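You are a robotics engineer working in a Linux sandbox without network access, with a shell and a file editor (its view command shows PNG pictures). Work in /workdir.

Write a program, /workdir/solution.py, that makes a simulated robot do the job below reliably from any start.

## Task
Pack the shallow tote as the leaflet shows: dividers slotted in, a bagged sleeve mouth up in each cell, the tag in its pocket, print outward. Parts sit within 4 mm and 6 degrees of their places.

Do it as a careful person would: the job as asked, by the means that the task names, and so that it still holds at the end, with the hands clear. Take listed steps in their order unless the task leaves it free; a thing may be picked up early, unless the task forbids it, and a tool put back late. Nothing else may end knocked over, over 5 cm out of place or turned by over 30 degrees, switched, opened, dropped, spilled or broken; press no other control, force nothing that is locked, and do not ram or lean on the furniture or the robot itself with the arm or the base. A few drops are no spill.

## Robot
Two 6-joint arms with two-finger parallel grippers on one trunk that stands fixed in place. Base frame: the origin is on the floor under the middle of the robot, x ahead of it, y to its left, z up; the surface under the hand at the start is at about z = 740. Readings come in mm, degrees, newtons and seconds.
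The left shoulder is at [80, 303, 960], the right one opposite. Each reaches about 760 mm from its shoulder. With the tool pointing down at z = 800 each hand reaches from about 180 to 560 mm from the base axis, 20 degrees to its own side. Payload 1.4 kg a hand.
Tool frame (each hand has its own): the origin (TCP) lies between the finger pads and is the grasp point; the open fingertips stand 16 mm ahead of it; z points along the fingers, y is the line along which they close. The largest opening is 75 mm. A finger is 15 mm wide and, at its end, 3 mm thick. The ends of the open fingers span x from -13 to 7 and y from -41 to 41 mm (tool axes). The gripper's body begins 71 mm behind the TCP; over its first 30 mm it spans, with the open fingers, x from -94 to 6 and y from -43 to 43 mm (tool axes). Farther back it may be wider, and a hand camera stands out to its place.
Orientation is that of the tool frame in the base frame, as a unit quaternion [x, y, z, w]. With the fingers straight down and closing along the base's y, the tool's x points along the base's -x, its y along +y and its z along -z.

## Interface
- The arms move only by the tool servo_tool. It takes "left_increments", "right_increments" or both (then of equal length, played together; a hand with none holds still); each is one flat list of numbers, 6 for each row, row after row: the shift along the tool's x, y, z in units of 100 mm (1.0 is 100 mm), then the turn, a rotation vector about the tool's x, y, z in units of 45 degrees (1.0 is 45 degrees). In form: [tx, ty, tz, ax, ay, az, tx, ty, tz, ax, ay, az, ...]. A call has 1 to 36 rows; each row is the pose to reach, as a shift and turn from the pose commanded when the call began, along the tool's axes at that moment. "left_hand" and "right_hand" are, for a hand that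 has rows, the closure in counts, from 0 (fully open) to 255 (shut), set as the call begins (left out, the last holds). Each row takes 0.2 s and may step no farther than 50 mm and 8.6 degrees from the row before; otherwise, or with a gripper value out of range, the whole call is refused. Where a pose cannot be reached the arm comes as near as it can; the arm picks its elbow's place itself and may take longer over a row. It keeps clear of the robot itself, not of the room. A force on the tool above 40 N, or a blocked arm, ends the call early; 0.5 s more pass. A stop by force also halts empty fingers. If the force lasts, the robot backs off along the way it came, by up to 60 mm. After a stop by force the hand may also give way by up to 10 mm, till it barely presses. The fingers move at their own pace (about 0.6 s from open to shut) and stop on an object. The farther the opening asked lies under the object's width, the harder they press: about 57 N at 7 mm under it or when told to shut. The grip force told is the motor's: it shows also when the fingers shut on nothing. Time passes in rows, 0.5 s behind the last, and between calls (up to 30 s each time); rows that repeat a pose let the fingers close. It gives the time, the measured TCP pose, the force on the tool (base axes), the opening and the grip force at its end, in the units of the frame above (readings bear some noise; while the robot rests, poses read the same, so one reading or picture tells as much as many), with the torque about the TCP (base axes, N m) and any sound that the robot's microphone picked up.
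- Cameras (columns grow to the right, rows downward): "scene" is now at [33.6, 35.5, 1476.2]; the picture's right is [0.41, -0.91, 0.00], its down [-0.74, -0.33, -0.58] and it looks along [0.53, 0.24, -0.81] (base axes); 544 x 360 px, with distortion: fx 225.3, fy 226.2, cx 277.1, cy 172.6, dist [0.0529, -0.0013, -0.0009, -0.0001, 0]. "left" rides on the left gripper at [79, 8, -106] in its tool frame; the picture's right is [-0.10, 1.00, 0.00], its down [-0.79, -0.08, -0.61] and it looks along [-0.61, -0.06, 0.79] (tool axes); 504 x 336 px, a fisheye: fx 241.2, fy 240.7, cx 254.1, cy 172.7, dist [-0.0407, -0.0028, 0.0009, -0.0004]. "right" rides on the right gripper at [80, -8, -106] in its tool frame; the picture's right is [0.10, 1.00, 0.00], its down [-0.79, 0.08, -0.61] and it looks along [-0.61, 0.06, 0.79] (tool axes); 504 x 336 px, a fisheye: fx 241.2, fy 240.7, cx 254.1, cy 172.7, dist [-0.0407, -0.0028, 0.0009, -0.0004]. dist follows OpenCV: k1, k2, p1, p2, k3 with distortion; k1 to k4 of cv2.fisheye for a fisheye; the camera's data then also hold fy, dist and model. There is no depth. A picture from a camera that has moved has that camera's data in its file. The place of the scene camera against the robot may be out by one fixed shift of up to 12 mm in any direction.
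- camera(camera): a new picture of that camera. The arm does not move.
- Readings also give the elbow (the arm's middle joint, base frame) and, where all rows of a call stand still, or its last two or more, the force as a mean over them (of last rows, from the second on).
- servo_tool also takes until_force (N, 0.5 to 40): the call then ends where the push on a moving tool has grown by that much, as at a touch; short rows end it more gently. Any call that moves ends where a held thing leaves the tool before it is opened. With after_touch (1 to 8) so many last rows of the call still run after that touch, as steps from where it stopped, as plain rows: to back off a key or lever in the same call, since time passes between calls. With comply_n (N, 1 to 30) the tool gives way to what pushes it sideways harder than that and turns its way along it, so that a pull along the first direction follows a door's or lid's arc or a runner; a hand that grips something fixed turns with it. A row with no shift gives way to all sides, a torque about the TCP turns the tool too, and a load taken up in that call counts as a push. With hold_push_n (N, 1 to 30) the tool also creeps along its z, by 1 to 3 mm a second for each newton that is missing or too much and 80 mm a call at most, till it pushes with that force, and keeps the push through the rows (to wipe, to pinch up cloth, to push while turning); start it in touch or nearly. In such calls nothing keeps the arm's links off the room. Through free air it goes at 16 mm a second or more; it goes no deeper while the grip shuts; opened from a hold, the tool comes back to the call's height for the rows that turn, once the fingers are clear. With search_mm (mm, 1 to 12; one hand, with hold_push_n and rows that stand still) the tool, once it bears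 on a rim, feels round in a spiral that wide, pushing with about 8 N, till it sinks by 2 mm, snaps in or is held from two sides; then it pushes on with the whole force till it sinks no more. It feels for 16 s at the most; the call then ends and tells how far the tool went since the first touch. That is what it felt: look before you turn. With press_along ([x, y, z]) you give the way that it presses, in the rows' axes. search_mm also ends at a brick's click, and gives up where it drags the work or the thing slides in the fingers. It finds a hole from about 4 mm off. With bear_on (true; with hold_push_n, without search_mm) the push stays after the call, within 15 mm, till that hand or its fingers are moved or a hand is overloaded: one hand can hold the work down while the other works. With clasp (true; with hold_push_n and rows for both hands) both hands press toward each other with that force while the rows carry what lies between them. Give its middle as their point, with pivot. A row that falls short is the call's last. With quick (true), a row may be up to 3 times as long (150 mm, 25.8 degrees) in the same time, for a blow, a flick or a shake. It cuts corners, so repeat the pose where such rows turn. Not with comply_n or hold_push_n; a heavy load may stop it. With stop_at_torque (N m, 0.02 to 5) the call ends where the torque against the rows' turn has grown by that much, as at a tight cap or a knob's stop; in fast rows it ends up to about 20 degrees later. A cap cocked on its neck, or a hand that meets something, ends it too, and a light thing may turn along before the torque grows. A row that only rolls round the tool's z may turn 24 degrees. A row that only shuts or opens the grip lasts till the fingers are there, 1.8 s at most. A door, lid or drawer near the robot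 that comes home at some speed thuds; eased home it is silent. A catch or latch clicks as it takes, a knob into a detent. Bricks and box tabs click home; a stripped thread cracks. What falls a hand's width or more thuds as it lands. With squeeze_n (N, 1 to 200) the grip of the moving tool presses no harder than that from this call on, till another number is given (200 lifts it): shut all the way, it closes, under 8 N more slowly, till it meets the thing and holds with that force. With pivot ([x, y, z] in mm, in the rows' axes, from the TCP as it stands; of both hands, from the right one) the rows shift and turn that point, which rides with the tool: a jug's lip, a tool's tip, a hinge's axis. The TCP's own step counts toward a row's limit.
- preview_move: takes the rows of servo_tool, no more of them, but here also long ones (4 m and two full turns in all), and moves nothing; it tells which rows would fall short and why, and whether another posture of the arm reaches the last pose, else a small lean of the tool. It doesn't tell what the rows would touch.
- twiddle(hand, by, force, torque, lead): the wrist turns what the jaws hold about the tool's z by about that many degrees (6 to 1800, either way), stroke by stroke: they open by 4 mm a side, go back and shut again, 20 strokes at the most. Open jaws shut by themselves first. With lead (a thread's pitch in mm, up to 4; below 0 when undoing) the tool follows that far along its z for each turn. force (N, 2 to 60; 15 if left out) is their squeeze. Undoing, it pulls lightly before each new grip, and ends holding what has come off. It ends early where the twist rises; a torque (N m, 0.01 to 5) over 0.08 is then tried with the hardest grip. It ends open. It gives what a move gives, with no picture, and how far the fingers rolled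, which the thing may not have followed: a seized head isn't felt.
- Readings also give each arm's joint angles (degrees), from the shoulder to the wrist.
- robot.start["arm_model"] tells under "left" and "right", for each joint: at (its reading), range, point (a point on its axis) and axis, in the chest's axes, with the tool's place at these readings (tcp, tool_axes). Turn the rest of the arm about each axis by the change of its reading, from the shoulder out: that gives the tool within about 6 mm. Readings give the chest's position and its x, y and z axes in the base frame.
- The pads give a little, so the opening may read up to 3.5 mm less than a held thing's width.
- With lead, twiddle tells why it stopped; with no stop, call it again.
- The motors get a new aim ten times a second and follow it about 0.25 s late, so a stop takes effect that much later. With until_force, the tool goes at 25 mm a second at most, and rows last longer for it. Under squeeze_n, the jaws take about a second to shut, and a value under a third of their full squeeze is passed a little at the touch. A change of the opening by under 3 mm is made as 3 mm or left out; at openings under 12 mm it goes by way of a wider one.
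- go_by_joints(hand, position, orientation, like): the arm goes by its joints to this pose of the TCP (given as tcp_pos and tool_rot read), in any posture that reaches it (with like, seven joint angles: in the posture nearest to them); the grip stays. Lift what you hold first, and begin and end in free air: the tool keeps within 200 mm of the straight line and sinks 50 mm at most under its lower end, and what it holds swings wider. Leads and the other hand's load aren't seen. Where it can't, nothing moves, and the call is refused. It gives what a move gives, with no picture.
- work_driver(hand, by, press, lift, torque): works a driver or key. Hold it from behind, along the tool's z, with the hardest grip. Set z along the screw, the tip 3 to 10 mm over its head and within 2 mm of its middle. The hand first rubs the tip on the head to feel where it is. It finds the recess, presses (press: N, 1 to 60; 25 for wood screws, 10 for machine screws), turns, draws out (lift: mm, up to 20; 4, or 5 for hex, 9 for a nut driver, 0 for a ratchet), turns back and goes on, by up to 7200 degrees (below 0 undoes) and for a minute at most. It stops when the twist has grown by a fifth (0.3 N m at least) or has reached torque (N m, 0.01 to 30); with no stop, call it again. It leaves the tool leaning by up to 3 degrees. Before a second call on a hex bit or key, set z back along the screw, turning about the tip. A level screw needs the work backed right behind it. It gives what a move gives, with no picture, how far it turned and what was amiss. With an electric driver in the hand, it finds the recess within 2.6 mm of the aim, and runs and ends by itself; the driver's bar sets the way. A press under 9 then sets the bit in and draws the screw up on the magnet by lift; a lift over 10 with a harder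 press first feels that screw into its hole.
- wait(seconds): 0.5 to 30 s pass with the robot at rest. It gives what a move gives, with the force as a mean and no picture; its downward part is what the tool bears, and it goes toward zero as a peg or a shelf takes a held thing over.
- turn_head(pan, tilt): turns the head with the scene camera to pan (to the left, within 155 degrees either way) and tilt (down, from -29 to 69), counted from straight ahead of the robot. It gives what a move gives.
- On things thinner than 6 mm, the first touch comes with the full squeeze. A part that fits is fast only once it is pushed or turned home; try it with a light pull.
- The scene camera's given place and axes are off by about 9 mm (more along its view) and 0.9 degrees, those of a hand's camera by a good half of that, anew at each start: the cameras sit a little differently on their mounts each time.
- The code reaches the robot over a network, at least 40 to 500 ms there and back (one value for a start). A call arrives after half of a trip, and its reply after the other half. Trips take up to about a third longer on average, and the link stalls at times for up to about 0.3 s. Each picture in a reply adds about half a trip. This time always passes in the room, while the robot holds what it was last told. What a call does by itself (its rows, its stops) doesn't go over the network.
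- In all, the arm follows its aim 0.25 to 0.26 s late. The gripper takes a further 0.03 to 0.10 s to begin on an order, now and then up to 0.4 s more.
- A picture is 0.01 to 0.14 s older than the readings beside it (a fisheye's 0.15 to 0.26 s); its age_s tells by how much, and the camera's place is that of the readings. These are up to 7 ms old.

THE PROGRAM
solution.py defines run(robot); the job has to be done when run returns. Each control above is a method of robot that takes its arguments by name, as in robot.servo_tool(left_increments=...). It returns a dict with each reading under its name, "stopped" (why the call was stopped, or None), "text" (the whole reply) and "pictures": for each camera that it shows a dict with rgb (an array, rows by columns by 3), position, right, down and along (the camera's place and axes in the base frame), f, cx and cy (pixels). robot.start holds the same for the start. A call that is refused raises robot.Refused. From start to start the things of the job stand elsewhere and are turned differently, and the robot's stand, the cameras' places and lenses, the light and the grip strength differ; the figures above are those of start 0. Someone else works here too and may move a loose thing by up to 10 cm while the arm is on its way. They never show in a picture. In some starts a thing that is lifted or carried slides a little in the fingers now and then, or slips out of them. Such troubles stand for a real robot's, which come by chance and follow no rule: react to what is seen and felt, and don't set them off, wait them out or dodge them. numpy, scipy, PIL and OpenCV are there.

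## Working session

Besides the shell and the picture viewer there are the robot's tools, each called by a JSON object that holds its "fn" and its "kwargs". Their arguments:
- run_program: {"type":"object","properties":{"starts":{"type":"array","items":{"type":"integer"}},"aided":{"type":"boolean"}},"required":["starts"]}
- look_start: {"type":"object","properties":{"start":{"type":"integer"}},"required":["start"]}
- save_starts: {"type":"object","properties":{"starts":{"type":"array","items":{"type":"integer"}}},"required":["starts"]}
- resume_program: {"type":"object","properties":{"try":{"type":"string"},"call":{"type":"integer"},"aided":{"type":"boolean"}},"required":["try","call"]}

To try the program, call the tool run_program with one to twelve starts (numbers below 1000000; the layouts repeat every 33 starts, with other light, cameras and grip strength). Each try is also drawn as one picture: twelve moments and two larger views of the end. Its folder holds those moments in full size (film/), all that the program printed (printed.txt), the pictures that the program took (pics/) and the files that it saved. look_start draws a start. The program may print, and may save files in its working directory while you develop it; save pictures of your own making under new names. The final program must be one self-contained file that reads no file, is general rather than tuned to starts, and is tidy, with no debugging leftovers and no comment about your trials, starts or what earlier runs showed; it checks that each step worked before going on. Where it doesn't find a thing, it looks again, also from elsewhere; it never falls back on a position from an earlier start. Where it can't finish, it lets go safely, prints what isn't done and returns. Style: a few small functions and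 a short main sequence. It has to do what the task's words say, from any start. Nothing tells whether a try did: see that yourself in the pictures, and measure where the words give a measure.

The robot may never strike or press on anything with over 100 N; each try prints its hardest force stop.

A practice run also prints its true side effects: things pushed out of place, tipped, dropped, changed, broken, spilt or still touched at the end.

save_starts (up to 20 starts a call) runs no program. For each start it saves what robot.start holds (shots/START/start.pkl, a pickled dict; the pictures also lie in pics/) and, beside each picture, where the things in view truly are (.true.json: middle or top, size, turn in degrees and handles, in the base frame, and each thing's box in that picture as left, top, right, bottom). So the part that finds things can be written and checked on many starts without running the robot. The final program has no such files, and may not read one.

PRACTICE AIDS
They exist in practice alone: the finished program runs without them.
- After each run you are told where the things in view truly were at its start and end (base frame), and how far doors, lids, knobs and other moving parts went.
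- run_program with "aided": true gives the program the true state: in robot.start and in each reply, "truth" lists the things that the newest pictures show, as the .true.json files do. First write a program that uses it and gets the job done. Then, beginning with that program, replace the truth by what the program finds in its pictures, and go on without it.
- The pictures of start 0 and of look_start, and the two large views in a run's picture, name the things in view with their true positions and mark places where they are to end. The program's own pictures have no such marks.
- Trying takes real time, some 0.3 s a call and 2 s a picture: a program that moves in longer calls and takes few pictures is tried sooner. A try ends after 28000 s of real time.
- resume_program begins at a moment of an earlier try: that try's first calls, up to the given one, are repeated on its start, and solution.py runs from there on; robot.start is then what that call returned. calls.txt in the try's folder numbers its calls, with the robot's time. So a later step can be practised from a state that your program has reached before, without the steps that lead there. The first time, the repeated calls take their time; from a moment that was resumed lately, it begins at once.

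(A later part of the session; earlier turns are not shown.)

```bash
cd /workdir; cat src/a_geo.py src/b_models.py src/c_vision.py
```

```text
import copy
from collections import namedtuple
from contextlib import suppress
from functools import partial

import cv2
import numpy as np
from scipy.sparse import coo_matrix
from scipy.sparse.csgraph import dijkstra
from scipy.spatial import cKDTree
from scipy.spatial.transform import Rotation

# Lengths are in mm and angles in degrees. Poses are 4 x 4 matrices, or arrays of them.
TABLE = 740.
HANDS = ('right', 'left')
OTHER = {'right': 'left', 'left': 'right'}
SIDE = {'right': -1., 'left': 1.}
X, Y, Z = 0, 1, 2


# ---------------------------------------------------------------- geometry

def shift(x=0., y=0., z=0.):
    offset = np.stack(np.broadcast_arrays(x, y, z), -1)
    pose = np.tile(np.eye(4), offset.shape[:-1] + (1, 1))
    pose[..., :3, 3] = offset
    return pose


def turn(axis, angle):
    angle = np.radians(angle)
    i, j = (axis + 1) % 3, (axis + 2) % 3
    pose = np.tile(np.eye(4), np.shape(angle) + (1, 1))
    pose[..., i, i] = pose[..., j, j] = np.cos(angle)
    pose[..., j, i], pose[..., i, j] = np.sin(angle), -np.sin(angle)
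    return pose


def on_table(place):
    """Pose of a thing that stands at (x, y, yaw)."""
    place = np.asarray(place, float)
    return shift(place[..., 0], place[..., 1], TABLE) @ turn(Z, place[..., 2])


def downward(yaw=0., lean=0.):
    """A tool that points down and leans toward the heading yaw, its camera trailing."""
    return turn(Z, yaw) @ turn(Y, 180. - np.asarray(lean, float))


def twist(vector):
    """Pose from a shift and a rotation vector."""
    vector = np.asarray(vector, float)
    pose = shift(vector[..., X], vector[..., Y], vector[..., Z])
    pose[..., :3, :3] = Rotation.from_rotvec(np.radians(vector[..., 3:])).as_matrix()
    return pose


def untwist(pose):
    rotation = Rotation.from_matrix(pose[..., :3, :3]).as_rotvec(degrees=True)
    return np.concatenate([pose[..., :3, 3], rotation], -1)


def apply(pose, points):
    return np.asarray(points, float) @ np.swapaxes(pose[..., :3, :3], -1, -2) + (
        pose[..., None, :3, 3] if pose.ndim > 2 else pose[:3, 3])


def angle_of(x, y):
    return np.degrees(np.arctan2(y, x))


def wrap(angle):
    return (angle + 180.) % 360. - 180.


def grid(*axes):
    return np.stack(np.meshgrid(*axes, indexing='ij'), -1).reshape(-1, len(axes)).astype(float)


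def slope(function, at, step=.01):
    """Value and Jacobian of a function that maps rows to rows."""
    values = function(at + step * np.eye(len(at) + 1, len(at), -1))
    return values[0], (values[1:] - values[0]).T / step


def unit(vectors):
    return vectors / (norm(vectors, axis=-1, keepdims=True) + 1e-9)


inv, norm = np.linalg.inv, np.linalg.norm


# ---------------------------------------------------------------- arm kinematics

UPPER_ARM, FOREARM, FOREARM_BEND, WRIST = 264., 252.2, 13.76, 74.
WRIST_TO_TCP, HAND_CAMERA = np.array([44., 0., 166.3]), np.array([79., 0., -106.])
JOINT_LOW = np.array([-110., -88., 2., -88., -88., -118.])
JOINT_HIGH = np.array([110., 118., 175., 88., 88., 118.])
DECK_LOW, DECK_HIGH = np.array([-90., -440., 800.]), np.array([160., 440., 870.])
GRIPPER_CORNERS = np.array([[-94., 69., -63.], [-94., -69., -63.], [7., 64., -60.], [7., -64., -60.], [86., 0., -116.]])
CORNER_RADII = np.array([0., 0., 0., 0., 20.])


def arm_base(hand):
    return np.array([60., 300. * SIDE[hand], 960.])


def nearer_hand(point):
    return 'left' if point[Y] > 0. else 'right'


def arm_frames(hand, joints):
    """Poses of the shoulder, the elbow, the two wrist joints and the tool."""
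    swing, raised, bent, pitch, side, roll = np.moveaxis(joints, -1, 0)
    shoulder = shift(*arm_base(hand)) @ turn(Z, swing) @ shift(20.) @ turn(Y, raised)
    elbow = shoulder @ shift(z=UPPER_ARM) @ turn(Y, bent - FOREARM_BEND)
    wrist = elbow @ shift(z=FOREARM) @ turn(Y, pitch + FOREARM_BEND)
    flange = wrist @ shift(z=WRIST) @ turn(X, -side) @ turn(Z, -roll)
    return shoulder, elbow, wrist, flange, flange @ shift(*WRIST_TO_TCP)


def forward(hand, joints):
    return arm_frames(hand, joints)[-1]


def inverse(hand, tool):
    """Joint angles for a tool pose, and the room left to the nearest limit (in about mm)."""
    flange = tool[..., :3, 3] - tool[..., :3, :3] @ WRIST_TO_TCP - arm_base(hand)
    swing = angle_of(flange[..., X], flange[..., Y])
    axes = turn(Z, -swing) @ tool
    pitch = angle_of(-axes[..., Z, Z], -axes[..., X, Z])
    side = np.degrees(np.arcsin(np.clip(axes[..., Y, Z], -1, 1)))
    roll = angle_of(axes[..., Y, Y], -axes[..., Y, X])
    out = norm(flange[..., :2], axis=-1) - 20. + WRIST * np.sin(np.radians(pitch))
    up = flange[..., Z] + WRIST * np.cos(np.radians(pitch))
    span = np.hypot(out, up)
    bend = np.arccos(np.clip((span ** 2 - UPPER_ARM ** 2 - FOREARM ** 2) / (2 * UPPER_ARM * FOREARM), -1, 1))
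    raised = angle_of(up, out) - angle_of(UPPER_ARM + FOREARM * np.cos(bend), FOREARM * np.sin(bend))
    bent = np.degrees(bend) + FOREARM_BEND
    joints = np.stack([swing, raised, bent, 180. + pitch - raised - bent, side, roll], -1)
    limits = 2.5 * np.minimum(joints - JOINT_LOW, JOINT_HIGH - joints).min(-1)
    return joints, np.minimum(np.minimum(UPPER_ARM + FOREARM - span, out - 150.), limits)


def room(hand, tool):
    """The room to the arm's limits, and between its gripper and the deck that the arms stand on."""
    deck = (abs(apply(tool, GRIPPER_CORNERS)) - DECK_HIGH).max(-1) - CORNER_RADII
    return np.minimum(inverse(hand, tool)[1], deck.min(-1))


def gravity_torques(hand, joints):
    """Relative load of the arm's weight on each joint."""
    def height(angles):
        _, elbow, wrist, _, tool = arm_frames(hand, angles)
        return 1.5 * elbow[..., Z, 3] + 1.2 * wrist[..., Z, 3] + (tool @ shift(-44., 0., -110.))[..., Z, 3]
    return -slope(height, joints)[1] * np.degrees(.001)


# ---------------------------------------------------------------- the things of the job
# The tote's frame is on the table under its middle, with the pocket toward -y.
# A flat part's frame is in the middle of its top edge, x along it, and a tag's print faces -y.
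# A sleeve's frame is in the middle of its mouth.

TOTE_HALF, TOTE_INSIDE, TOTE_WALL = np.array([150., 100.]), np.array([138., 88.]), np.array([147.5, 97.])
RIM, FLOOR, FOOT = 60., 4., 5.
STAND_HALF, STAND_TOP = np.array([152.5, 95.]), 8.
SLEEVE_RADIUS, SLEEVE_HEIGHT = 24., 30.


def blueness(rgb):
    return rgb[..., 2] - rgb[..., 0]


def is_blue(rgb):
    return 100. * (blueness(rgb) > .5 * (rgb[..., 2] + 10.))


def solid_blue(rgb):
    """The blue parts of a picture, with the lettering on them filled in."""
    return cv2.morphologyEx(is_blue(rgb), cv2.MORPH_CLOSE, np.ones((11, 11), np.uint8))


def yellowness(rgb):
    return np.minimum(rgb[..., 0], rgb[..., 1]) - rgb[..., 2]


def greenness(rgb):
    return 2. * (rgb[..., 1] - np.maximum(rgb[..., 0], rgb[..., 2]))


def whiteness(rgb):
    return rgb[..., 0] - .4 * rgb[..., 2]


def brightness(rgb):
    return (rgb[..., 0] + rgb[..., 1]) / 2.


def sheen(rgb):
    return 2.2 * brightness(rgb)


def not_black(rgb):
    return np.minimum(rgb.max(-1), 130.)


# edges(eye) gives rows of point, direction, and the side on which the feature is higher.
Model = namedtuple('Model', 'edges feature rough_feature least_share', defaults=[.5])


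def segment(start, end, high_side, spacing=5.):
    start, end = np.array(start, float), np.array(end, float)
    count = max(5, int(norm(end - start) / spacing))
    points = start + (end - start) * (np.arange(count)[:, None] + .5) / count
    return np.hstack([points, np.tile(np.r_[unit(end - start), high_side], (count, 1))])


def rectangle(half, z, spacing=5.):
    """The four sides of a level rectangle, in the order +x, -x, +y, -y."""
    x, y = half
    return ([segment([s * x, -y, z], [s * x, y, z], [-s, 0, 0], spacing) for s in (1, -1)]
            + [segment([-x, s * y, z], [x, s * y, z], [0, -s, 0], spacing) for s in (1, -1)])


def placed(pose, edges):
    return np.hstack([apply(pose, edges[:, :3]), edges[:, 3:6] @ pose[:3, :3].T, edges[:, 6:] @ pose[:3, :3].T])


def inverted(edges):
    return edges * np.repeat([1., 1., -1.], 3)


def box_outline(eye, middle, half, spacing=3.):
    edges = []
    for along in (X, Y, Z):
        i, j = (along + 1) % 3, (along + 2) % 3
        for si, sj in grid((-1, 1), (-1, 1)):
            if (si * (eye[i] - middle[i]) > half[i]) != (sj * (eye[j] - middle[j]) > half[j]):
                corner = np.zeros(3)
                corner[[i, j]] = si * half[i], sj * half[j]
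                reach = np.eye(3)[along] * half[along]
                edges.append(segment(middle + corner - reach, middle + corner + reach, -unit(corner), spacing))
    return np.vstack(edges)


def tote_edges(eye):
    """The tote's outline: the rim of the far walls and the foot of the near ones."""
    sides = zip(rectangle(TOTE_HALF, RIM), rectangle(TOTE_HALF - 1., FOOT))
    edges = np.vstack([foot if (rim[0, :3] - eye) @ rim[0, 6:] > 2. else rim for rim, foot in sides])
    at_pocket = (abs(edges[:, X]) < 52.) & (abs(edges[:, Y]) > 95.) & (edges[:, Y] * eye[Y] > -4000.)
    return edges[~at_pocket]


TOTE_MODEL = Model(tote_edges, blueness, solid_blue)
INNER_RIM_MODEL = Model(lambda eye: inverted(np.vstack(rectangle(TOTE_INSIDE, RIM, 7.))), blueness, blueness)


def bright_faces(eye, size):
    """The edges of a flat part's top, and of the end that faces the eye."""
    x, y, height = size * [.5, .5, 1.]
    end = np.sign(eye[X])
    edges = [segment([-x, s * y, 0.], [x, s * y, 0.], [0, -s, 0]) for s in (1, -1)]
    edges.append(segment([-end * x, -y, 0.], [-end * x, y, 0.], [end, 0, 0])[1:4])
    if abs(eye[X]) > x + .2 * abs(eye[Y]) + 10.:
        edges += [segment([end * x, s * y, -2.], [end * x, s * y, 4. - height], [0, -s, 0], 4.) for s in (1, -1)]
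    return np.vstack(edges)


def stand_model(flats):
    """The dark plate, and the bright edges of the flat parts in it."""
    def edges(eye):
        plate = box_outline(eye, np.array([0., 0., STAND_TOP / 2]), np.r_[STAND_HALF, STAND_TOP / 2], 5.)
        return np.vstack([inverted(plate)] + [placed(flat.clip, bright_faces(apply(inv(flat.clip), eye), flat.size)) for flat in flats])
    return Model(edges, brightness, brightness)


def flat_model(size, feature):
    half = np.array(size) / 2
    return Model(lambda eye: box_outline(eye, half * [0, 0, -1], half), feature, feature)


def sleeve_edges(eye):
    """Both edges of the bright ring at a sleeve's mouth, and the near half of its foot."""
    out, along = np.moveaxis(turn(Z, np.arange(0., 360., 5.))[:, :3, :2], -1, 0)
    mouth = np.hstack([out * (SLEEVE_RADIUS - .3), along, -out])
    bore = np.hstack([out * (SLEEVE_RADIUS - 2.3), along, out])
    foot = placed(shift(z=-SLEEVE_HEIGHT), mouth)
    return np.vstack([mouth, bore, foot[out @ eye > SLEEVE_RADIUS + 10.]])


SLEEVE_MODEL = Model(sleeve_edges, sheen, sheen, .33)
TAG_TOP_MODEL = Model(lambda eye: np.vstack(rectangle([37., 1.5], 0., 2.)), whiteness, whiteness, .6)


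def finger_model(opening):
    front = np.array([[6.9, 2.43, 14.], [6.9, 5.3, -2.], [6.9, 7.49, -14.], [6.9, 14.18, -30.], [6.9, 24.54, -55.]])
    back = np.array([[-4.73, 0., 13.], [-12.22, 0., 5.], [-19.92, 0., -5.], [-29.33, 0., -20.], [-42.48, 0., -40.]])
    one = np.vstack([segment(line[i], line[i + 1], [0, side, 0]) for line, side in ((front, 1), (back, -1)) for i in range(4)]
                    + [segment([5.15, .9, 16.], [5.15, 2.1, 16.], [0, 0, 1])])
    one[:, Y] += opening / 2
    return Model(lambda eye: np.vstack([one, one * np.tile([1, -1, 1], 3)]), not_black, not_black, .3)


def box_points(low, high):
    return grid(*np.linspace(low, high, 5).T)


def gripper_hulls(opening):
    """Point sets in the tool's frame whose hulls cover the gripper in a picture."""
    tip = np.array([[7, 0, 16], [7, 3, 16], [-5, 3, 14], [-5, 0, 14], [7, 0, -14], [7, 8, -14], [-26, 0, -14], [-26, 8, -14]])
    root = np.vstack([tip[4:], [[7, 0, -70], [7, 30, -60], [-65, 0, -70], [-65, 30, -70]]])
    fingers = [(part + [0, opening / 2, 0]) * [1, s, 1] for part in (tip, root) for s in (1, -1)]
    return fingers + [box_points([-94, -45, -110], [7, 45, -70])]


def grasps(offsets, height, leans, flips=(0., 180.)):
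    """Tool poses in a part's frame."""
    flip, offset, lean = grid(flips, offsets, leans).T
    return turn(Z, flip) @ shift(-offset, 0., height) @ downward(0., lean)


# turns: how a part may be turned in its seat; clip: where it stands in the stand.
Part = namedtuple('Part', 'name size models grasps turns clip')
LEANS = (0., 9., 17., 25.)
LONG = Part('long divider', np.array([274., 4., 40.]), [flat_model([274., 4., 40.], yellowness)],
            grasps([35.], -4., LEANS), (0., 180.), shift(2.5, 72., 48.))
CROSSES = [Part('cross divider', np.array([174., 4., 40.]), [flat_model([174., 4., 40.], whiteness)],
                grasps([32., 50.], -4., LEANS), (0., 180.), shift(52.5, y, 48.)) for y in (24., -24., -72.)]
TAG = Part('tag', np.array([74., 3., 70.]), [TAG_TOP_MODEL, flat_model([74., 3., 15.], greenness)],
           grasps([0.], 1., LEANS), (0.,), shift(-112.5, -35., 78.) @ turn(Z, -90.))
SLEEVE = Part('sleeve', np.array([2 * SLEEVE_RADIUS, 2 * SLEEVE_RADIUS, SLEEVE_HEIGHT]), [SLEEVE_MODEL],
              grasps([0.], 2., (-17., *LEANS), [0.]), grid([0., 180.], [-30., -15., 0., 15., 30.]).sum(1), None)


def side_grasps(*leans):
    """Grasps across a sleeve: a lean of 0 comes from beyond its mouth, one of 180 from beyond its foot."""
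    height = np.clip(28. * np.cos(np.radians(leans)), -17., 17.) - SLEEVE_HEIGHT / 2
    return shift(-6. * np.sign(leans), 0., height) @ downward(0., leans)


TABLE_GRASPS = np.vstack([SLEEVE.grasps, side_grasps(35., 44., 51.)])
FALLEN_GRASPS = side_grasps(-129., -110., -90., -65., -39., -20., 20., 35., 51., 70., 90., 115., 141.)

Step = namedtuple('Step', 'part seat')
STEPS = ([Step(LONG, shift(z=FLOOR + 40.))]
         + [Step(cross, shift(x, 0., FLOOR + 40.) @ turn(Z, 90.)) for cross, x in zip(CROSSES, (0., -69., 69.))]
         + [Step(SLEEVE, shift(x, y, FLOOR + SLEEVE_HEIGHT)) for y in (44.5, -44.5) for x in (-104., -34.5, 34.5, 104.)]
         + [Step(TAG, shift(0., -102.2, 80.))])


def upright_sleeve(spot):
    return shift(*spot[:2], TABLE + SLEEVE_HEIGHT)


def tipped_sleeve(spot, heading, tilt):
    """The pose of a sleeve that rests on the table with its mouth tipped toward a heading."""
    height = SLEEVE_RADIUS * np.sin(np.radians(tilt)) + SLEEVE_HEIGHT / 2 * abs(np.cos(np.radians(tilt)))
    return shift(*spot[:2], TABLE + height) @ turn(Z, heading) @ turn(Y, tilt) @ shift(z=SLEEVE_HEIGHT / 2)


def middle_of(sleeve):
    return apply(sleeve, [0., 0., -SLEEVE_HEIGHT / 2])


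def is_upright(sleeve):
    return sleeve[Z, Z] > .97


# ---------------------------------------------------------------- pictures

def sample(image, pixels):
    flat = np.asarray(pixels, np.float32).reshape(len(pixels), -1, 2)
    values = cv2.remap(image, flat[..., 0], flat[..., 1], cv2.INTER_LINEAR)
    return values.reshape(pixels.shape[:-1] + image.shape[2:])


def blur(image, sigma):
    return cv2.GaussianBlur(np.asarray(image, np.float32), (0, 0), sigma)


class Shot:
    """A picture, with the camera's pose as the robot reads it."""

    def __init__(self, camera, picture):
        self.camera, self.picture = camera, picture
        self.rgb = picture['rgb'].astype(np.float32)
        self.told = shift(*picture['position'])
        self.told[:3, :3] = Rotation.from_matrix(np.array([picture[k] for k in ('right', 'down', 'along')]).T).as_matrix()
        rows, columns = np.indices(self.rgb.shape[:2])
        self.clear = np.zeros(rows.shape, np.float32)
        self.clear[2:-2, 2:-2] = 1.
        if picture['model'] == 'fisheye':
            self.clear *= np.hypot(columns - picture['cx'], rows - picture['cy']) < columns.max() / 2 - 5

    def project(self, points):
        """Pixels of points in the camera's frame."""
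        lens, k = self.picture, self.picture['dist']
        radius = np.maximum(norm(points[..., :2], axis=-1), 1e-9)
        if lens['model'] == 'fisheye':
            angle = np.arctan2(radius, points[..., Z])
            scale = angle * np.polyval([k[3], k[2], k[1], k[0], 1.], np.minimum(angle, 1.3) ** 2) / radius
            x, y = points[..., X] * scale, points[..., Y] * scale
        else:
            depth = np.maximum(points[..., Z], radius / 3)
            a, b = points[..., X] / depth, points[..., Y] / depth
            square = a * a + b * b
            scale = np.polyval([k[4], k[1], k[0], 1.], square)
            x = a * scale + 2 * k[2] * a * b + k[3] * (square + 2 * a * a)
            y = b * scale + 2 * k[3] * a * b + k[2] * (square + 2 * b * b)
        return np.stack([lens['cx'] + lens['f'] * x, lens['cy'] + lens['fy'] * y], -1)

    def without(self, hulls):
        """The clear part of the picture, less the hulls of point sets in the camera's frame."""
        covered = np.zeros(self.clear.shape, np.uint8)
        for points in hulls:
            points = points[points[:, Z] > 5.]
            if len(points) > 2:
                cv2.fillConvexPoly(covered, cv2.convexHull(self.project(points).round().astype(np.int32)), 1)
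        return self.clear * (1 - cv2.dilate(covered, np.ones((5, 5), np.uint8)))


# ---------------------------------------------------------------- fitting a model's edges to a picture

Fit = namedtuple('Fit', 'offset spread surprise found share even_share')
EDGE_CONTRAST = 7.


def edge_pixels(shot, pose, edges):
    """Pixels of edge points, and the normals there that point to the high side."""
    pixels, ahead, high = (shot.project(apply(pose, edges[:, :3] + step)) for step in (0., edges[:, 3:6], edges[:, 6:]))
    normals = unit(ahead - pixels)[:, ::-1] * [-1, 1]
    return pixels, normals * np.sign(((high - pixels) * normals).sum(1, keepdims=True))


def edge_peaks(image, clear, pixels, normals, reach):
    """Strength and exact place of the rising edges that cross each normal, in steps of half a pixel."""
    steps = np.arange(-2 * reach - 3, 2 * reach + 4) / 2
    places = pixels[:, None] + normals[:, None] * steps[:, None]
    along = normals[:, None, ::-1] * [-1, 1]
    before, middle, after = (sample(image, places + k * along) for k in (-1, 0, 1))
    level = (before + middle + after) / 3
    rise = level[:, 4:] - level[:, :-4]
    low, peak, high = rise[:, :-2], rise[:, 1:-1], rise[:, 2:]
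    good = (peak >= low) & (peak > high) & (peak > 1.5 * abs(after - before)[:, 3:-3]) & (peak > EDGE_CONTRAST)
    good &= sample(clear, places)[:, 3:-3] > .99
    return peak * good, steps[3:-3] + .25 * (low - high) / np.minimum(low - 2 * peak + high, -1e-6)


def best_trial(strength, jacobian, spread, gate):
    """Breeds random offsets, and tells how far the one that lays the most model points on edges moves them."""
    count = strength.shape[1]
    hits = cv2.dilate(np.minimum(strength / (4 * EDGE_CONTRAST), 1.), np.ones((1, 1 + 2 * int(.75 * gate)), np.uint8))
    random, root = np.random.default_rng(0), np.linalg.cholesky(spread)
    axes = np.linalg.svd(jacobian @ root, full_matrices=False)[2] @ root.T
    trials = random.normal(size=(1500, 6)) * np.linspace(0., 1.5, 1500)[:, None] @ axes
    for _ in range(4):
        columns = np.clip(np.round(2 * trials @ jacobian.T).astype(int) + count // 2, 0, count - 1)
        merit = hits[np.arange(len(hits)), columns].sum(1) - .3 * (trials @ inv(spread) * trials).sum(1)
        best = trials[np.argsort(-merit)[:30]]
        steps = random.normal(size=(25, 30, 6)) * (random.random((25, 30, 6)) < .25) @ axes
        trials = np.vstack([best, *(best + steps)])
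    return jacobian @ best[0]


def fit_edges(shot, model, pose, prior):
    """Refines a pose in the camera's frame, given the covariance of its error.

    The gate for a match narrows from pass to pass, while the search stays wide wherever nothing has matched yet.
    The even share is the lesser of the shares found of the edges along the model's x and of those across it.
    """
    fine, rough = blur(model.feature(shot.rgb), .6), blur(model.rough_feature(shot.rgb), 1.)
    offset, search, gate = np.zeros(6), prior, None
    for _ in range(10):
        edges = model.edges(inv(pose @ twist(offset))[:3, 3])
        pixels, normals = edge_pixels(shot, pose @ twist(offset), edges)
        seen = sample(shot.clear, pixels) > .99 if len(edges) else np.zeros(0, bool)
        if seen.sum() < 10:
            return Fit(offset, prior, 0., 0, 0., 0.)
        points, pixels, normals = edges[seen, :3], pixels[seen], normals[seen]

        def across(offsets):
            return ((shot.project(apply(pose @ twist(offsets), points)) - pixels) * normals).sum(-1)

        jacobian = slope(across, offset)[1]
        doubt = np.sqrt((jacobian @ search * jacobian).sum(1))
        final = gate == 1.5
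        gate = np.clip(.6 * gate if gate else np.percentile(doubt, 90), 1.5, 16.)
        reach = 2 if final else int(np.clip(max(3 * gate, 3.5 * np.percentile(doubt, 97)), 5, 48))
        strength, place = edge_peaks(rough if gate > 2.7 else fine, shot.clear, pixels, normals, reach)
        guess = np.zeros(len(points)) if final else best_trial(strength, jacobian, search, gate)
        merit = np.sqrt(strength) * np.maximum(1 - ((place - guess[:, None]) / gate) ** 2, 0.)
        found, target = merit.max(1) > 0, place[np.arange(len(points)), merit.argmax(1)]
        miss = guess - target
        for _ in range(4):
            weight = found / (1 + (2 * miss / gate) ** 2) ** 2 / gate ** 2
            moved, jacobian = slope(across, offset)
            information = jacobian.T * weight @ jacobian * min(2., 200. / len(points))
            spread = inv(information + inv(prior))
            offset = offset - spread @ (jacobian.T * weight @ (moved - target) * min(2., 200. / len(points)) + inv(prior) @ offset)
            miss = across(offset) - target
        if final:
            break
        search = inv(jacobian.T * weight @ jacobian * 8. / len(points) + inv(prior))
    found &= abs(miss) < .8
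    lengthwise = abs(edges[seen, 3]) > .7
    shares = [found[group].mean() for group in (lengthwise, ~lengthwise) if group.sum() >= 15]
    return Fit(offset, spread, np.sqrt(offset @ inv(prior) @ offset), found.sum(), found.mean(), min(shares + [found.mean()]))


# ---------------------------------------------------------------- what is believed of the arms and the things

LEAST_DOUBT = np.diag(np.repeat([.1, .02], 3) ** 2)
ARM_ERRORS = dict(offset=[1., 1.5, 1.5, 2., 2., 2.], sag=[.01, 1.5, 2., 3., 3., .01],
                  play=[.15, .15, .15, .2, .2, .2], mount=[3.5, 3.5, 7.5, .35, .35, .35])


class Belief:
    """A Kalman filter over the errors of the arms and cameras and the places of the things."""

    def __init__(self, start):
        sigmas = {(hand, error): sigma for hand in HANDS for error, sigma in ARM_ERRORS.items()}
        sigmas.update(scene=[6., 6., 9., .8, .8, .8], tote=[1.] * 3, stand=[1.] * 3, part=[1.] * 6)
        ends = np.cumsum([len(sigma) for sigma in sigmas.values()])
        self.index = {key: slice(end - len(sigma), end) for (key, sigma), end in zip(sigmas.items(), ends)}
        self.mean, self.cov = np.zeros(ends[-1]), np.diag(np.concatenate(list(sigmas.values())) ** 2)
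        self.mount = {hand: inv(tool_reading(start, hand)) @ Shot(hand, start['pictures'][hand]).told for hand in HANDS}
        self.joints = {hand: inverse(hand, tool_reading(start, hand))[0] for hand in HANDS}
        self.anchor, self.part = None, np.eye(4)

    def __getitem__(self, key):
        return self.mean[self.index[key]].copy()

    def loosen(self, key, sigma, keep=1.):
        """Adds doubt to some values, and keeps only a share of what was known of them."""
        where = self.index[key]
        self.mean[where] *= keep
        self.cov[where] *= keep
        self.cov[:, where] *= keep
        self.cov[where, where] += np.diag(np.square(sigma))

    def reset(self, key, value, sigma):
        self.loosen(key, sigma, keep=0.)
        self.mean[self.index[key]] = value

    def track(self, anchor, pose, sigma):
        """Follows the part that lies at this pose in the frame of a hand or a thing."""
        self.anchor, self.part = anchor, pose
        self.reset('part', 0., sigma)

    def moved(self, hand, reading):
        joints = inverse(hand, reading)[0]
        keep = np.exp(-np.sqrt(norm(joints - self.joints[hand]) / 15.))
        self.loosen((hand, 'play'), np.sqrt(1 - keep ** 2) * np.array(ARM_ERRORS['play']), keep)
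        self.joints[hand] = joints

    def joint_errors(self, hand, joints, state):
        offset, sag, play = (state[..., self.index[hand, error]] for error in ('offset', 'sag', 'play'))
        return offset + play + sag * gravity_torques(hand, joints)

    def pose(self, name, state=None):
        state = self.mean if state is None else state
        if name in HANDS:
            return forward(name, self.joints[name] + self.joint_errors(name, self.joints[name], state))
        if name == 'part':
            anchor = self.pose(self.anchor, state) if self.anchor else np.eye(4)
            return anchor @ self.part @ twist(state[..., self.index[name]])
        return on_table(state[..., self.index[name]])

    def camera(self, shot, state=None):
        state = self.mean if state is None else state
        if shot.camera not in HANDS:
            return shot.told @ twist(state[..., self.index['scene']])
        return self.pose(shot.camera, state) @ self.mount[shot.camera] @ twist(state[..., self.index[shot.camera, 'mount']])

    def relative(self, shot, name):
        """A thing's pose in the camera's frame, and how it depends on the state."""
        def seen(state):
            return inv(self.camera(shot, state)) @ self.pose(name, state)
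        pose = seen(self.mean)
        return pose, slope(lambda states: untwist(inv(pose) @ seen(states)), self.mean)[1]

    def fit(self, shot, name, model):
        pose, jacobian = self.relative(shot, name)
        return fit_edges(shot, model, pose, jacobian @ self.cov @ jacobian.T + LEAST_DOUBT)

    def observe(self, shot, name, model, evenness=.6, doubts=()):
        """Fits a model to the picture and takes a sound result in. Tells if it did.

        The further doubts are allowed for only where they lead to a clearly better fit.
        """
        def worth(fit, most_surprise):
            return fit.found * (fit.share >= model.least_share and fit.even_share >= evenness * model.least_share
                                and fit.found >= 15 and fit.surprise < most_surprise)

        fit = self.fit(shot, name, model)
        found = worth(fit, 3.8)
        if doubts and (fit.share < .85 or not found):
            wider = copy.deepcopy(self)
            for key, sigma in doubts:
                wider.loosen(key, sigma)
            second = wider.fit(shot, name, model)
            if worth(second, 6. if second.share > .8 else 3.8) > 1.15 * found + 4.:
                self.cov, fit, found = wider.cov, second, second.found
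        if not found:
            return False
        jacobian = self.relative(shot, name)[1]
        prior = jacobian @ self.cov @ jacobian.T + LEAST_DOUBT
        gain = self.cov @ jacobian.T @ inv(prior)
        self.mean = self.mean + gain @ fit.offset
        self.cov = self.cov - gain @ (prior - fit.spread) @ gain.T
        return True


def tool_reading(reply, hand):
    pose = shift(*reply[hand + '_tcp_pos'])
    pose[:3, :3] = Rotation.from_quat(reply[hand + '_tool_rot']).as_matrix()
    return pose
```

```bash
cd /workdir; cat src/d_arm.py src/e_find.py src/f_bench.py
```

```text
# ---------------------------------------------------------------- moving an arm

FULL_OPENING = 75.
TRAVEL_HEIGHT = TABLE + 135.
FRICTION_LEAD = np.array([.2, .4, 0., 0., .25, .15])
FAST, SLOW = 35., 8.


def polar(hand, tool):
    """A tool pose as azimuth, radius, height, heading against the azimuth, bank and lean."""
    x, y, _ = tool[:3, 3] - arm_base(hand)
    heading, bank, pitch = Rotation.from_matrix((tool @ turn(Y, 180.))[:3, :3]).as_euler('ZXY', degrees=True)
    return np.array([angle_of(x, y), np.hypot(x, y), tool[Z, 3], wrap(heading - angle_of(x, y)), bank, -pitch])


def from_polar(hand, values):
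    azimuth, radius, height, heading, bank, lean = np.moveaxis(np.asarray(values, float), -1, 0)
    return (shift(*arm_base(hand)[:2]) @ turn(Z, azimuth) @ shift(radius, 0., height)
            @ turn(Z, heading) @ turn(X, bank) @ downward(0., lean))


def within_reach(hand, values):
    """The pose, drawn toward the shoulder as far as it takes to reach it."""
    poses = from_polar(hand, values - np.arange(0., 90., 2.)[:, None] * np.eye(6)[1])
    return poses[np.minimum(room(hand, poses), 10.).argmax()]


def row_count(change, step):
    return int(np.ceil(max(norm(change[:3]) / step, norm(change[3:]) / min(step / 3, 7.), .01)))


def straight(start, goal, step):
    change = untwist(inv(start) @ goal)
    return start @ twist(np.linspace(0., change, row_count(change, step) + 1)[1:])


def route(hand, start, goal, height=TRAVEL_HEIGHT):
    """Poses that lead up, round the shoulder at a safe height, and down to the goal."""
    ends = np.array([polar(hand, start), polar(hand, goal)])
    ends[:, 2] = np.maximum(ends[:, 2], height)
    change = ends[1] - ends[0]
    swing = abs(change[0]) * np.radians(ends[:, 1].max())
    count = row_count(np.r_[swing, change[1:3], change[0] + change[3], change[4:]], FAST)
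    poses = [start]
    for pose in [within_reach(hand, values) for values in np.linspace(*ends, count + 1)] + [goal]:
        poses.extend(straight(poses[-1], pose, 1.2 * FAST))
    return np.array(poses[1:])


def rest_pose(hand):
    return from_polar(hand, [75. * SIDE[hand], 290., TABLE + 250., 0., 0., 10.])


class Trouble(Exception):
    """A step did not go as it should."""


class Arm:
    """Moves one arm to true poses, allowing for what is known of its errors."""

    def __init__(self, robot, belief, hand):
        self.robot, self.belief, self.hand = robot, belief, hand
        self.aim, self.gripping, self.stopped_at = tool_reading(robot.start, hand), False, 0.
        self.read(robot.start)

    @property
    def tool(self):
        return self.belief.pose(self.hand)

    def read(self, reply):
        self.reading, self.opening = tool_reading(reply, self.hand), reply[self.hand + '_gripper_width']
        self.belief.moved(self.hand, self.reading)
        if self.gripping and self.opening < .7:
            self.gripping = False
            raise Trouble(f'what the {self.hand} hand held has slipped out')

    def as_read(self, pose):
        """The joint readings at which the tool truly has this pose."""
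        joints = inverse(self.hand, pose)[0]
        return np.clip(joints - self.belief.joint_errors(self.hand, joints, self.belief.mean), JOINT_LOW + 1.5, JOINT_HIGH - 1.5)

    def servo(self, aims, **options):
        rows = (untwist(inv(self.aim) @ aims) / np.repeat([100., 45.], 3)).round(6)
        try:
            reply = self.robot.servo_tool(**{self.hand + '_increments': rows.ravel().tolist()}, **options)
        except self.robot.Refused as refusal:
            raise Trouble(f'a move was refused: {refusal}') from refusal
        stopped = reply['stopped'] or next((reply[key] for key in reply if 'out of reach' in key and rows.any()), None)
        self.aim = tool_reading(reply, self.hand) if stopped else aims[-1]
        self.read(reply)
        if stopped:
            self.stopped_at = reply['clock']
            raise Trouble(f'the {self.hand} arm stopped: {stopped}')

    def follow(self, poses, learn=.5):
        """Goes through the poses. A share of what the arm falls short is made up in later moves: give 0 where it touches."""
        joints = np.array([self.belief.joints[self.hand]] + [self.as_read(pose) for pose in poses])
        leads = FRICTION_LEAD * np.clip(np.diff(joints, axis=0) / .15, -1., 1.)
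        aims = [self.aim]
        for aim in forward(self.hand, joints[1:] + leads):
            aims.extend(straight(aims[-1], aim, 48.))
        aims = np.array(aims[1:] + 2 * aims[-1:])
        for first in range(0, len(aims), 36):
            self.servo(aims[first:first + 36])
        short = untwist(inv(forward(self.hand, joints[-1])) @ self.reading)
        self.aim = self.aim @ twist(short * min(learn, 4. / (norm(short) + 1e-9)))

    def move(self, goals, step=SLOW, learn=.5):
        """Goes in straight lines from goal to goal."""
        poses = [self.tool]
        for goal in goals:
            poses.extend(straight(poses[-1], goal, step))
        self.follow(poses[1:], learn)

    def reach(self, goal, tolerance):
        """Goes straight to a pose in free air, and makes sure that it got there."""
        for _ in range(3):
            self.move([goal])
            miss = norm((self.tool - goal)[:3, 3])
            if miss < tolerance:
                return
        if miss > 2.5 * tolerance:
            raise Trouble(f'something is in the way of the {self.hand} hand')

    def rise(self, height):
        self.move([shift(z=height) @ self.tool], learn=0.)

    def set_opening(self, opening):
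        self.gripping = False
        self.servo(self.aim[None], **{self.hand + '_hand': int(round(255 * (1 - opening / FULL_OPENING)))})

    def grip(self, name, width):
        """Shuts the fingers on something of this width, and opens them again if that is not what they meet."""
        before = self.opening
        self.set_opening(0.)
        if not max(width - 4., .8) < self.opening < width + 3.:
            self.set_opening(before)
            raise Trouble(f'the {name} was not gripped')
        self.gripping = True


# ---------------------------------------------------------------- finding things afresh

MAP_X, MAP_Y, MAP_STEP = np.arange(130., 830., 2.), np.arange(-640., 800., 2.), 2.
MAP = grid(MAP_X, MAP_Y).reshape(len(MAP_X), len(MAP_Y), 2)


def top_view(shot, camera, clear, height):
    """The picture and its clear part, redrawn on a level map at this height over the table."""
    points = np.concatenate([MAP, np.full(MAP.shape[:2] + (1,), TABLE + height)], -1)
    pixels = shot.project(apply(inv(camera), points))
    return sample(shot.rgb, pixels), sample(clear, pixels) > .99


def blob_places(mask, length, width):
    """(x, y, yaw) of the blobs in a map, the one most like a given rectangle first."""
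    mask = cv2.morphologyEx(mask.astype(np.uint8), cv2.MORPH_CLOSE, np.ones((5, 5), np.uint8))
    blobs = []
    for contour in cv2.findContours(mask, cv2.RETR_EXTERNAL, cv2.CHAIN_APPROX_SIMPLE)[0]:
        corners = cv2.boxPoints(cv2.minAreaRect(contour))[:, ::-1] * MAP_STEP + MAP[0, 0]
        short, long = sorted(np.diff(corners[:3], axis=0), key=norm)
        misfit = abs(norm(long) - length) + abs(norm(short) - width)
        if misfit < length / 2:
            blobs.append((misfit, [*corners.mean(0), angle_of(*long)]))
    return [np.array(place) for _, place in sorted(blobs)]


def tote_guesses(shot, camera):
    rgb, clear = top_view(shot, camera, shot.clear, .75 * RIM)
    return blob_places(clear & (is_blue(rgb) > 0), 315., 215.)[:2]


def relief(image):
    """How far a map stands out from its wider surroundings."""
    return blur(image, 1.) - cv2.medianBlur(np.clip(image + .5, 0, 255).astype(np.uint8), 45)


def stand_guesses(shot, camera):
    """Where the stand may be, going by the yellow divider in it."""
    rgb, clear = top_view(shot, camera, shot.clear, 42.)
    places = blob_places(clear & (yellowness(rgb) > 20.) & (relief(yellowness(rgb)) > 12.), LONG.size[X], 20.)[:3]
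    return [np.r_[(on_table(place + [0, 0, flip]) @ inv(LONG.clip))[:2, 3], place[2] + flip] for place in places for flip in (0, 180)]


def table_edge(shot, camera, axis, side, inner, span, unseen):
    """Where the first long line crosses an axis, going to one side from an inner point."""
    tones = blur(np.log(top_view(shot, camera, shot.clear, 0.)[0] + 20.), 1.)
    steps = np.moveaxis(norm(np.gradient(tones, axis=axis), axis=-1), axis, 0)
    along, across = (MAP_X, MAP_Y) if axis == X else (MAP_Y, MAP_X)
    columns = np.flatnonzero((across > span[0]) & (across < span[1]))
    rows = np.arange(len(along))[:, None, None] + np.linspace(-.06, .06, 13)[:, None] * (columns - columns.mean())
    line = np.percentile(steps[np.clip(rows.round().astype(int), 0, len(along) - 1), columns], 30, axis=-1).max(1)
    outward = side * (along - inner)
    strong = (line > max(.012, 4 * np.median(line))) & (outward > -5.)
    return along[(line * (abs(outward - outward[strong].min() - 8.) < 12.)).argmax()] if strong.any() else unseen


def leaflet_front(shot, camera, clear, tote):
    """The least x of the long edges behind the tote at which something pale begins, or 0."""
    rgb, clear = top_view(shot, camera, clear, 0.)
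    tones = np.log(rgb + 20.)
    steps = (np.roll(tones, -4, 0) - np.roll(tones, 4, 0)).min(-1)
    edges = (steps > .15) & np.roll(clear, -4, 0) & np.roll(clear, 4, 0) & (MAP[..., X] > tote[X]) & (abs(MAP[..., Y] - tote[Y]) < 350.)
    boxes = cv2.connectedComponentsWithStats(edges.astype(np.uint8))[2][1:]
    return min([MAP_X[row] for _, row, width, _, _ in boxes if width * MAP_STEP > 120.], default=0.)


def sleeve_spots(shot, camera, clear, tote):
    """(x, y, strength) of the small pale spots on the table that the tote stands on, the strongest first."""
    rgb, clear = top_view(shot, camera, clear, SLEEVE_HEIGHT / 2)
    tones = np.log(rgb + 20.)
    table = np.median(tones[clear & (is_blue(rgb) == 0) & (abs(norm(MAP - tote[:2], axis=-1) - 200.) < 40.)], 0)
    grey = np.ptp(blur(tones, 2.) - table, axis=-1) < .2
    pale = blur(np.clip(relief(100. * tones.mean(-1) - 300.), 0., 20.) * (clear & grey), 6.)
    (xx, xy), (_, yy) = (np.gradient(part) for part in np.gradient(pale))
    roundness = -36. * ((xx + yy) / 2 + np.hypot((xx - yy) / 2, xy))
    ring = turn(Z, np.arange(0., 360., 10.))[:, :2, 0] * 44. / MAP_STEP
    spots = []
    for cell in np.argwhere((pale == cv2.dilate(pale, np.ones((21, 21), np.uint8))) & (pale > 5.)):
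        around = sample(tones, (cell + ring)[:, ::-1]) - table
        level = around.mean(1)
        plain = (np.ptp(around, axis=1) < .12) & (abs(level - np.median(level)) < .15) & (abs(level - .1) < .5)
        spots.append([*MAP[tuple(cell)], plain.mean() * np.sqrt(pale[tuple(cell)] * max(roundness[tuple(cell)], 0.))])
    spots = np.array(spots).reshape(-1, 3)
    return spots[np.argsort(-spots[:, 2])]


def pocket_evidence(shot, pose):
    """How much the bulges in the tote's outline speak for a pocket on its -y side rather than its +y side, in mm."""
    eye, blue, evidence = inv(pose)[:3, 3], solid_blue(shot.rgb), 0.
    along, out, level = np.arange(-105., 106., 5.), np.arange(-14., 22.), RIM / 2
    y, z = np.array([[TOTE_HALF[Y], TOTE_HALF[Y], 105., 106.], [RIM, FOOT, 50., FOOT]])
    for side in (-1, 1):
        wall, pocket = (side * eye[Y] + (y - side * eye[Y]) * (eye[Z] - level) / (eye[Z] - z)).reshape(2, 2).max(1)
        pixels = shot.project(apply(pose, grid(along, side * (wall + out), [level]))).reshape(len(along), -1, 2)
        extent = np.where(sample(shot.clear, pixels).min(1) > .99, sample(blue, pixels).sum(1) / 100., np.nan)
        left, middle, right = (np.median(extent[abs(along - x) < 16.]) for x in (-90., 0., 90.))
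        if pocket > wall + 5. and abs(left - right) < 8.:
            evidence -= side * np.nan_to_num(np.clip(middle - (left + right) / 2, 0., pocket - wall) - (pocket - wall) / 2)
    return evidence


# ---------------------------------------------------------------- room to move

Block = namedtuple('Block', 'pose half rounding')
ARM_RADII = np.array([65., 60., 60., 60., 65., 65., 40., 50.])


def block(pose, low, high, rounding=0.):
    low, high = np.array(low, float), np.array(high, float)
    return Block(pose @ shift(*(low + high) / 2), (high - low) / 2, rounding)


FIXTURES = [block(np.eye(4), DECK_LOW, DECK_HIGH), block(np.eye(4), [0., -2000., 0.], [2000., 2000., TABLE - 1.])]


def part_block(part, pose):
    x, y, height = part.size * [.5, .5, 1.]
    return block(pose, [-x, -y, -height], [x, y, 0.], y)


def tote_blocks(tote, steps):
    """The tote's walls and pocket, and the parts of these steps in their seats."""
    corners = ([TOTE_INSIDE[X], -TOTE_WALL[Y], 0.], [-TOTE_WALL[X], TOTE_INSIDE[Y], 0.])
    walls = [block(tote @ turn(Z, flip), corner, [*TOTE_WALL, RIM]) for flip in (0., 180.) for corner in corners]
    return walls + [block(tote, [-45., -109., 0.], [45., -97., 51.])] + [part_block(part, tote @ seat) for part, seat in steps]


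def gripper_balls(opening):
    """Centres and radii of balls that fill the fingers, the gripper's body and its camera."""
    z = np.array([14.5, 8., 1., -6., -14., -23., -33., -44., -55.])
    radius = np.interp(-z, [-14., 2., 14., 30., 55.], [1.2, 2.6, 3.7, 7., 12.])
    back = np.interp(-z, [-13., 5., 20., 70.], [-4.7, -19.9, -29.3, -65.])
    fingers = [np.c_[x, side * (opening / 2 + radius), z, radius] for x in np.linspace(7. - radius, back + radius, 4) for side in (1, -1)]
    body = grid([-72., -44., -16.], [-22., 22.], [-92.], [22.])
    return np.vstack(fingers + [body, [[35., 0., -118., 18.], [79., -10., -110., 20.], [79., 10., -110., 20.]]])


def clearance(tools, opening, blocks):
    """The gripper's distance from the nearest block, for each tool pose."""
    balls = gripper_balls(opening)
    nearest = np.full(tools.shape[:-2], np.inf)
    for pose, half, rounding in blocks:
        beyond = abs(apply(inv(pose) @ tools, balls[:, :3])) - half + [rounding, rounding, 0.]
        level = norm(np.maximum(beyond[..., :2], 0.), axis=-1) + np.minimum(beyond[..., :2].max(-1), 0.) - rounding
        gap = np.hypot(np.maximum(level, 0.), np.maximum(beyond[..., Z], 0.)) + np.minimum(np.maximum(level, beyond[..., Z]), 0.)
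        nearest = np.minimum(nearest, (gap - balls[:, 3]).min(-1))
    return nearest


def hidden(blocks, eye, points):
    """Which of the points a block hides from the eye."""
    poses, halves = inv(np.array([b.pose for b in blocks])), np.array([b.half for b in blocks])[:, None] - .6
    start, end = apply(poses, [eye]), apply(poses, points)
    crossings = np.array([(side * halves - start) / (end - start + 1e-9) for side in (-1, 1)])
    enter, leave = crossings.min(0).max(-1), crossings.max(0).min(-1)
    return ((enter < leave) & (enter < 1.) & (leave > 0.)).any(0)


def arm_balls(hand, tool):
    """Centres of the balls that cover an arm, from the elbow to the fingers."""
    _, elbow, wrist, flange, _ = arm_frames(hand, inverse(hand, tool)[0])
    links = np.stack([elbow, (elbow + wrist) / 2, wrist, flange], -3)[..., :3, 3]
    return np.concatenate([links, apply(tool, [[-45., 30., -85.], [-45., -30., -85.], [70., 0., -115.], [-10., 0., -25.]])], -2)


def arms_gap(hand, tools, other_tools):
    own, other = arm_balls(hand, tools), arm_balls(OTHER[hand], other_tools)
    return (norm(own[..., None, :] - other[..., None, :, :], axis=-1) - ARM_RADII[:, None] - ARM_RADII).min((-1, -2))


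def arm_hulls(hand, tool, opening):
    """Point sets whose hulls cover an arm in another camera's picture."""
    cubes = [centre + box_points([-45.] * 3, [45.] * 3) for centre in arm_balls(hand, tool)[:4]]
    gripper = gripper_hulls(opening) + [box_points([-70., -35., -170.], [100., 35., -95.])]
    return [np.vstack(cubes[:3]), np.vstack(cubes[2:])] + [apply(tool, points) for points in gripper]


# ---------------------------------------------------------------- the robot at its table

SLIDE = np.array([1.5, .1, 1.5, .1, 1., .1])


class Bench:
    """The robot, what it knows of the table before it, and how far the job has come."""

    def __init__(self, robot):
        self.robot, self.belief = robot, Belief(robot.start)
        self.arms = {hand: Arm(robot, self.belief, hand) for hand in HANDS}
        self.todo, self.placed = list(STEPS), []
        self.in_stand = [LONG, *CROSSES, TAG]
        self.loose = []                         # poses of the sleeves on the table
        self.missed, self.sighted = [], []      # spots that held no sleeve; poses of sleeves as seen from near by
        self.stray = None                       # pose in the tote of the next part, if it lies there out of its seat
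        self.tracked = self.holder = None       # the part last seen, and the hand that holds it
        self.bounds = None                      # the low and the high corner of the free part of the table
        self.sleeves_hand = None                # the hand on whose side the sleeves lie, across the tote from the stand
        self.busy = False                       # a part has been taken and not yet seen in its new place

    @property
    def tote(self):
        return self.belief.pose('tote')

    @property
    def part(self):
        return self.belief.pose('part')

    @property
    def grasp(self):
        """The holding tool's pose in the frame of what it holds."""
        return inv(self.part) @ self.arms[self.holder].tool

    def stand_blocks(self, without=None):
        stand = self.belief.pose('stand')
        return [block(stand, [*-STAND_HALF, 0.], [*STAND_HALF, STAND_TOP])] + [
            part_block(part, stand @ part.clip) for part in self.in_stand if part is not without]

    def blocks(self, without=None):
        sleeves = [part_block(SLEEVE, pose) for pose in self.loose if pose is not without]
        return tote_blocks(self.tote, self.placed) + self.stand_blocks(without) + sleeves + FIXTURES

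    def look(self, camera):
        """A new picture, with the robot's own arms masked."""
        shot, hulls = Shot(camera, self.robot.camera(camera=camera)['pictures'][camera]), []
        if camera in HANDS:
            self.belief.moved(camera, shot.told @ inv(self.belief.mount[camera]))
        for hand, arm in self.arms.items():
            own = [apply(arm.tool, points) for points in gripper_hulls(arm.opening)]
            hulls += own if hand == camera else arm_hulls(hand, arm.tool, arm.opening)
        shot.clear = shot.without([apply(inv(self.belief.camera(shot)), points) for points in hulls])
        return shot

    def track(self, part, anchor, pose, sigma):
        self.tracked = part
        self.belief.track(anchor, pose, sigma)

    def visible(self, name, model):
        """A thing's model, less the edges that something hides."""
        pose, blocks = self.belief.pose(name), self.blocks()
        if self.holder and name != 'part':
            blocks.append(part_block(self.tracked, self.part))

        def edges(eye):
            rows = model.edges(eye)
            return rows[~hidden(blocks, apply(pose, eye), apply(pose, rows[:, :3]))]

        return model._replace(edges=edges)

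    def see(self, shot, name, lenient=True):
        """Finds a thing about where it was. A hand's camera may also allow for a shift of it, or for play in the arm."""
        def observe(model, **options):
            return self.belief.observe(shot, name, self.visible(name, model), **options)

        lenient = lenient and shot.camera in HANDS
        if name == 'part':
            doubts = [(name, 5. * SLIDE if self.holder else [10., 10., 1., 1., 1., 0.])] * lenient
            return any(observe(model, doubts=doubts) or observe(model, evenness=0.) for model in self.tracked.models)
        doubts = [(name, [8., 8., 3.]), ((shot.camera, 'play'), [.5] * 6), ((shot.camera, 'offset'), [.4] * 6)] * lenient
        seen = observe(TOTE_MODEL if name == 'tote' else stand_model(self.in_stand), doubts=doubts)
        if seen and name == 'tote' and shot.camera in HANDS:
            observe(INNER_RIM_MODEL, evenness=0.)
        return seen

    def find(self, name, shots):
        """Sees the tote or the stand in one of these pictures at least."""
        self.belief.loosen(name, [.3, .3, .1])
        if not any([self.see(shot, name) for shot in shots]):
            raise Trouble(f'the {name} is not where it was')

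    def travel(self, hand, goal):
        """Goes to a pose over the things on the table, sending the other arm away if it is in the way."""
        arm, other = self.arms[hand], self.arms[OTHER[hand]]
        if norm(untwist(inv(goal) @ arm.tool)) < 15. and goal[Z, 3] > TRAVEL_HEIGHT:
            return
        height = TRAVEL_HEIGHT + (30. if self.holder == hand and self.tracked is TAG else 0.)
        poses = route(hand, arm.tool, goal, height)
        gap = arms_gap(hand, poses, other.tool).min()
        if gap < 60. and self.holder != other.hand:
            retreat = route(other.hand, other.tool, rest_pose(other.hand))
            if arms_gap(other.hand, retreat, arm.tool).min() > gap:
                other.follow(retreat)
        arm.follow(poses)

    def rest(self):
        """Takes both arms out of the way. The one that was stopped last goes last."""
        for hand in sorted(HANDS, key=lambda hand: self.arms[hand].stopped_at):
            self.travel(hand, rest_pose(hand))

    def close_on(self, hand, part, pose, grasp):
        """Grips the part that stands at this pose, and follows it from then on."""
        arm = self.arms[hand]
        arm.grip(part.name, part.size[Y])
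        off_centre = untwist(grasp @ inv(arm.tool) @ pose) * [1, 0, 1, 0, 1, 0]
        self.track(part, hand, inv(grasp) @ twist(off_centre), [2., .3, 2., .4, 1., .3])
        self.holder, self.stray, self.busy = hand, None, True

    def carry(self, poses, step=SLOW, learn=.5):
        """Takes the held part through these poses in the tote's frame."""
        self.arms[self.holder].move(self.tote @ np.array(poses) @ self.grasp, step, learn)

    def release(self, rise):
        arm, self.holder = self.arms[self.holder], None
        self.belief.track(None, self.part, [1.] * 6)
        arm.set_opening(loose_grip(self.tracked))
        arm.rise(rise)
```

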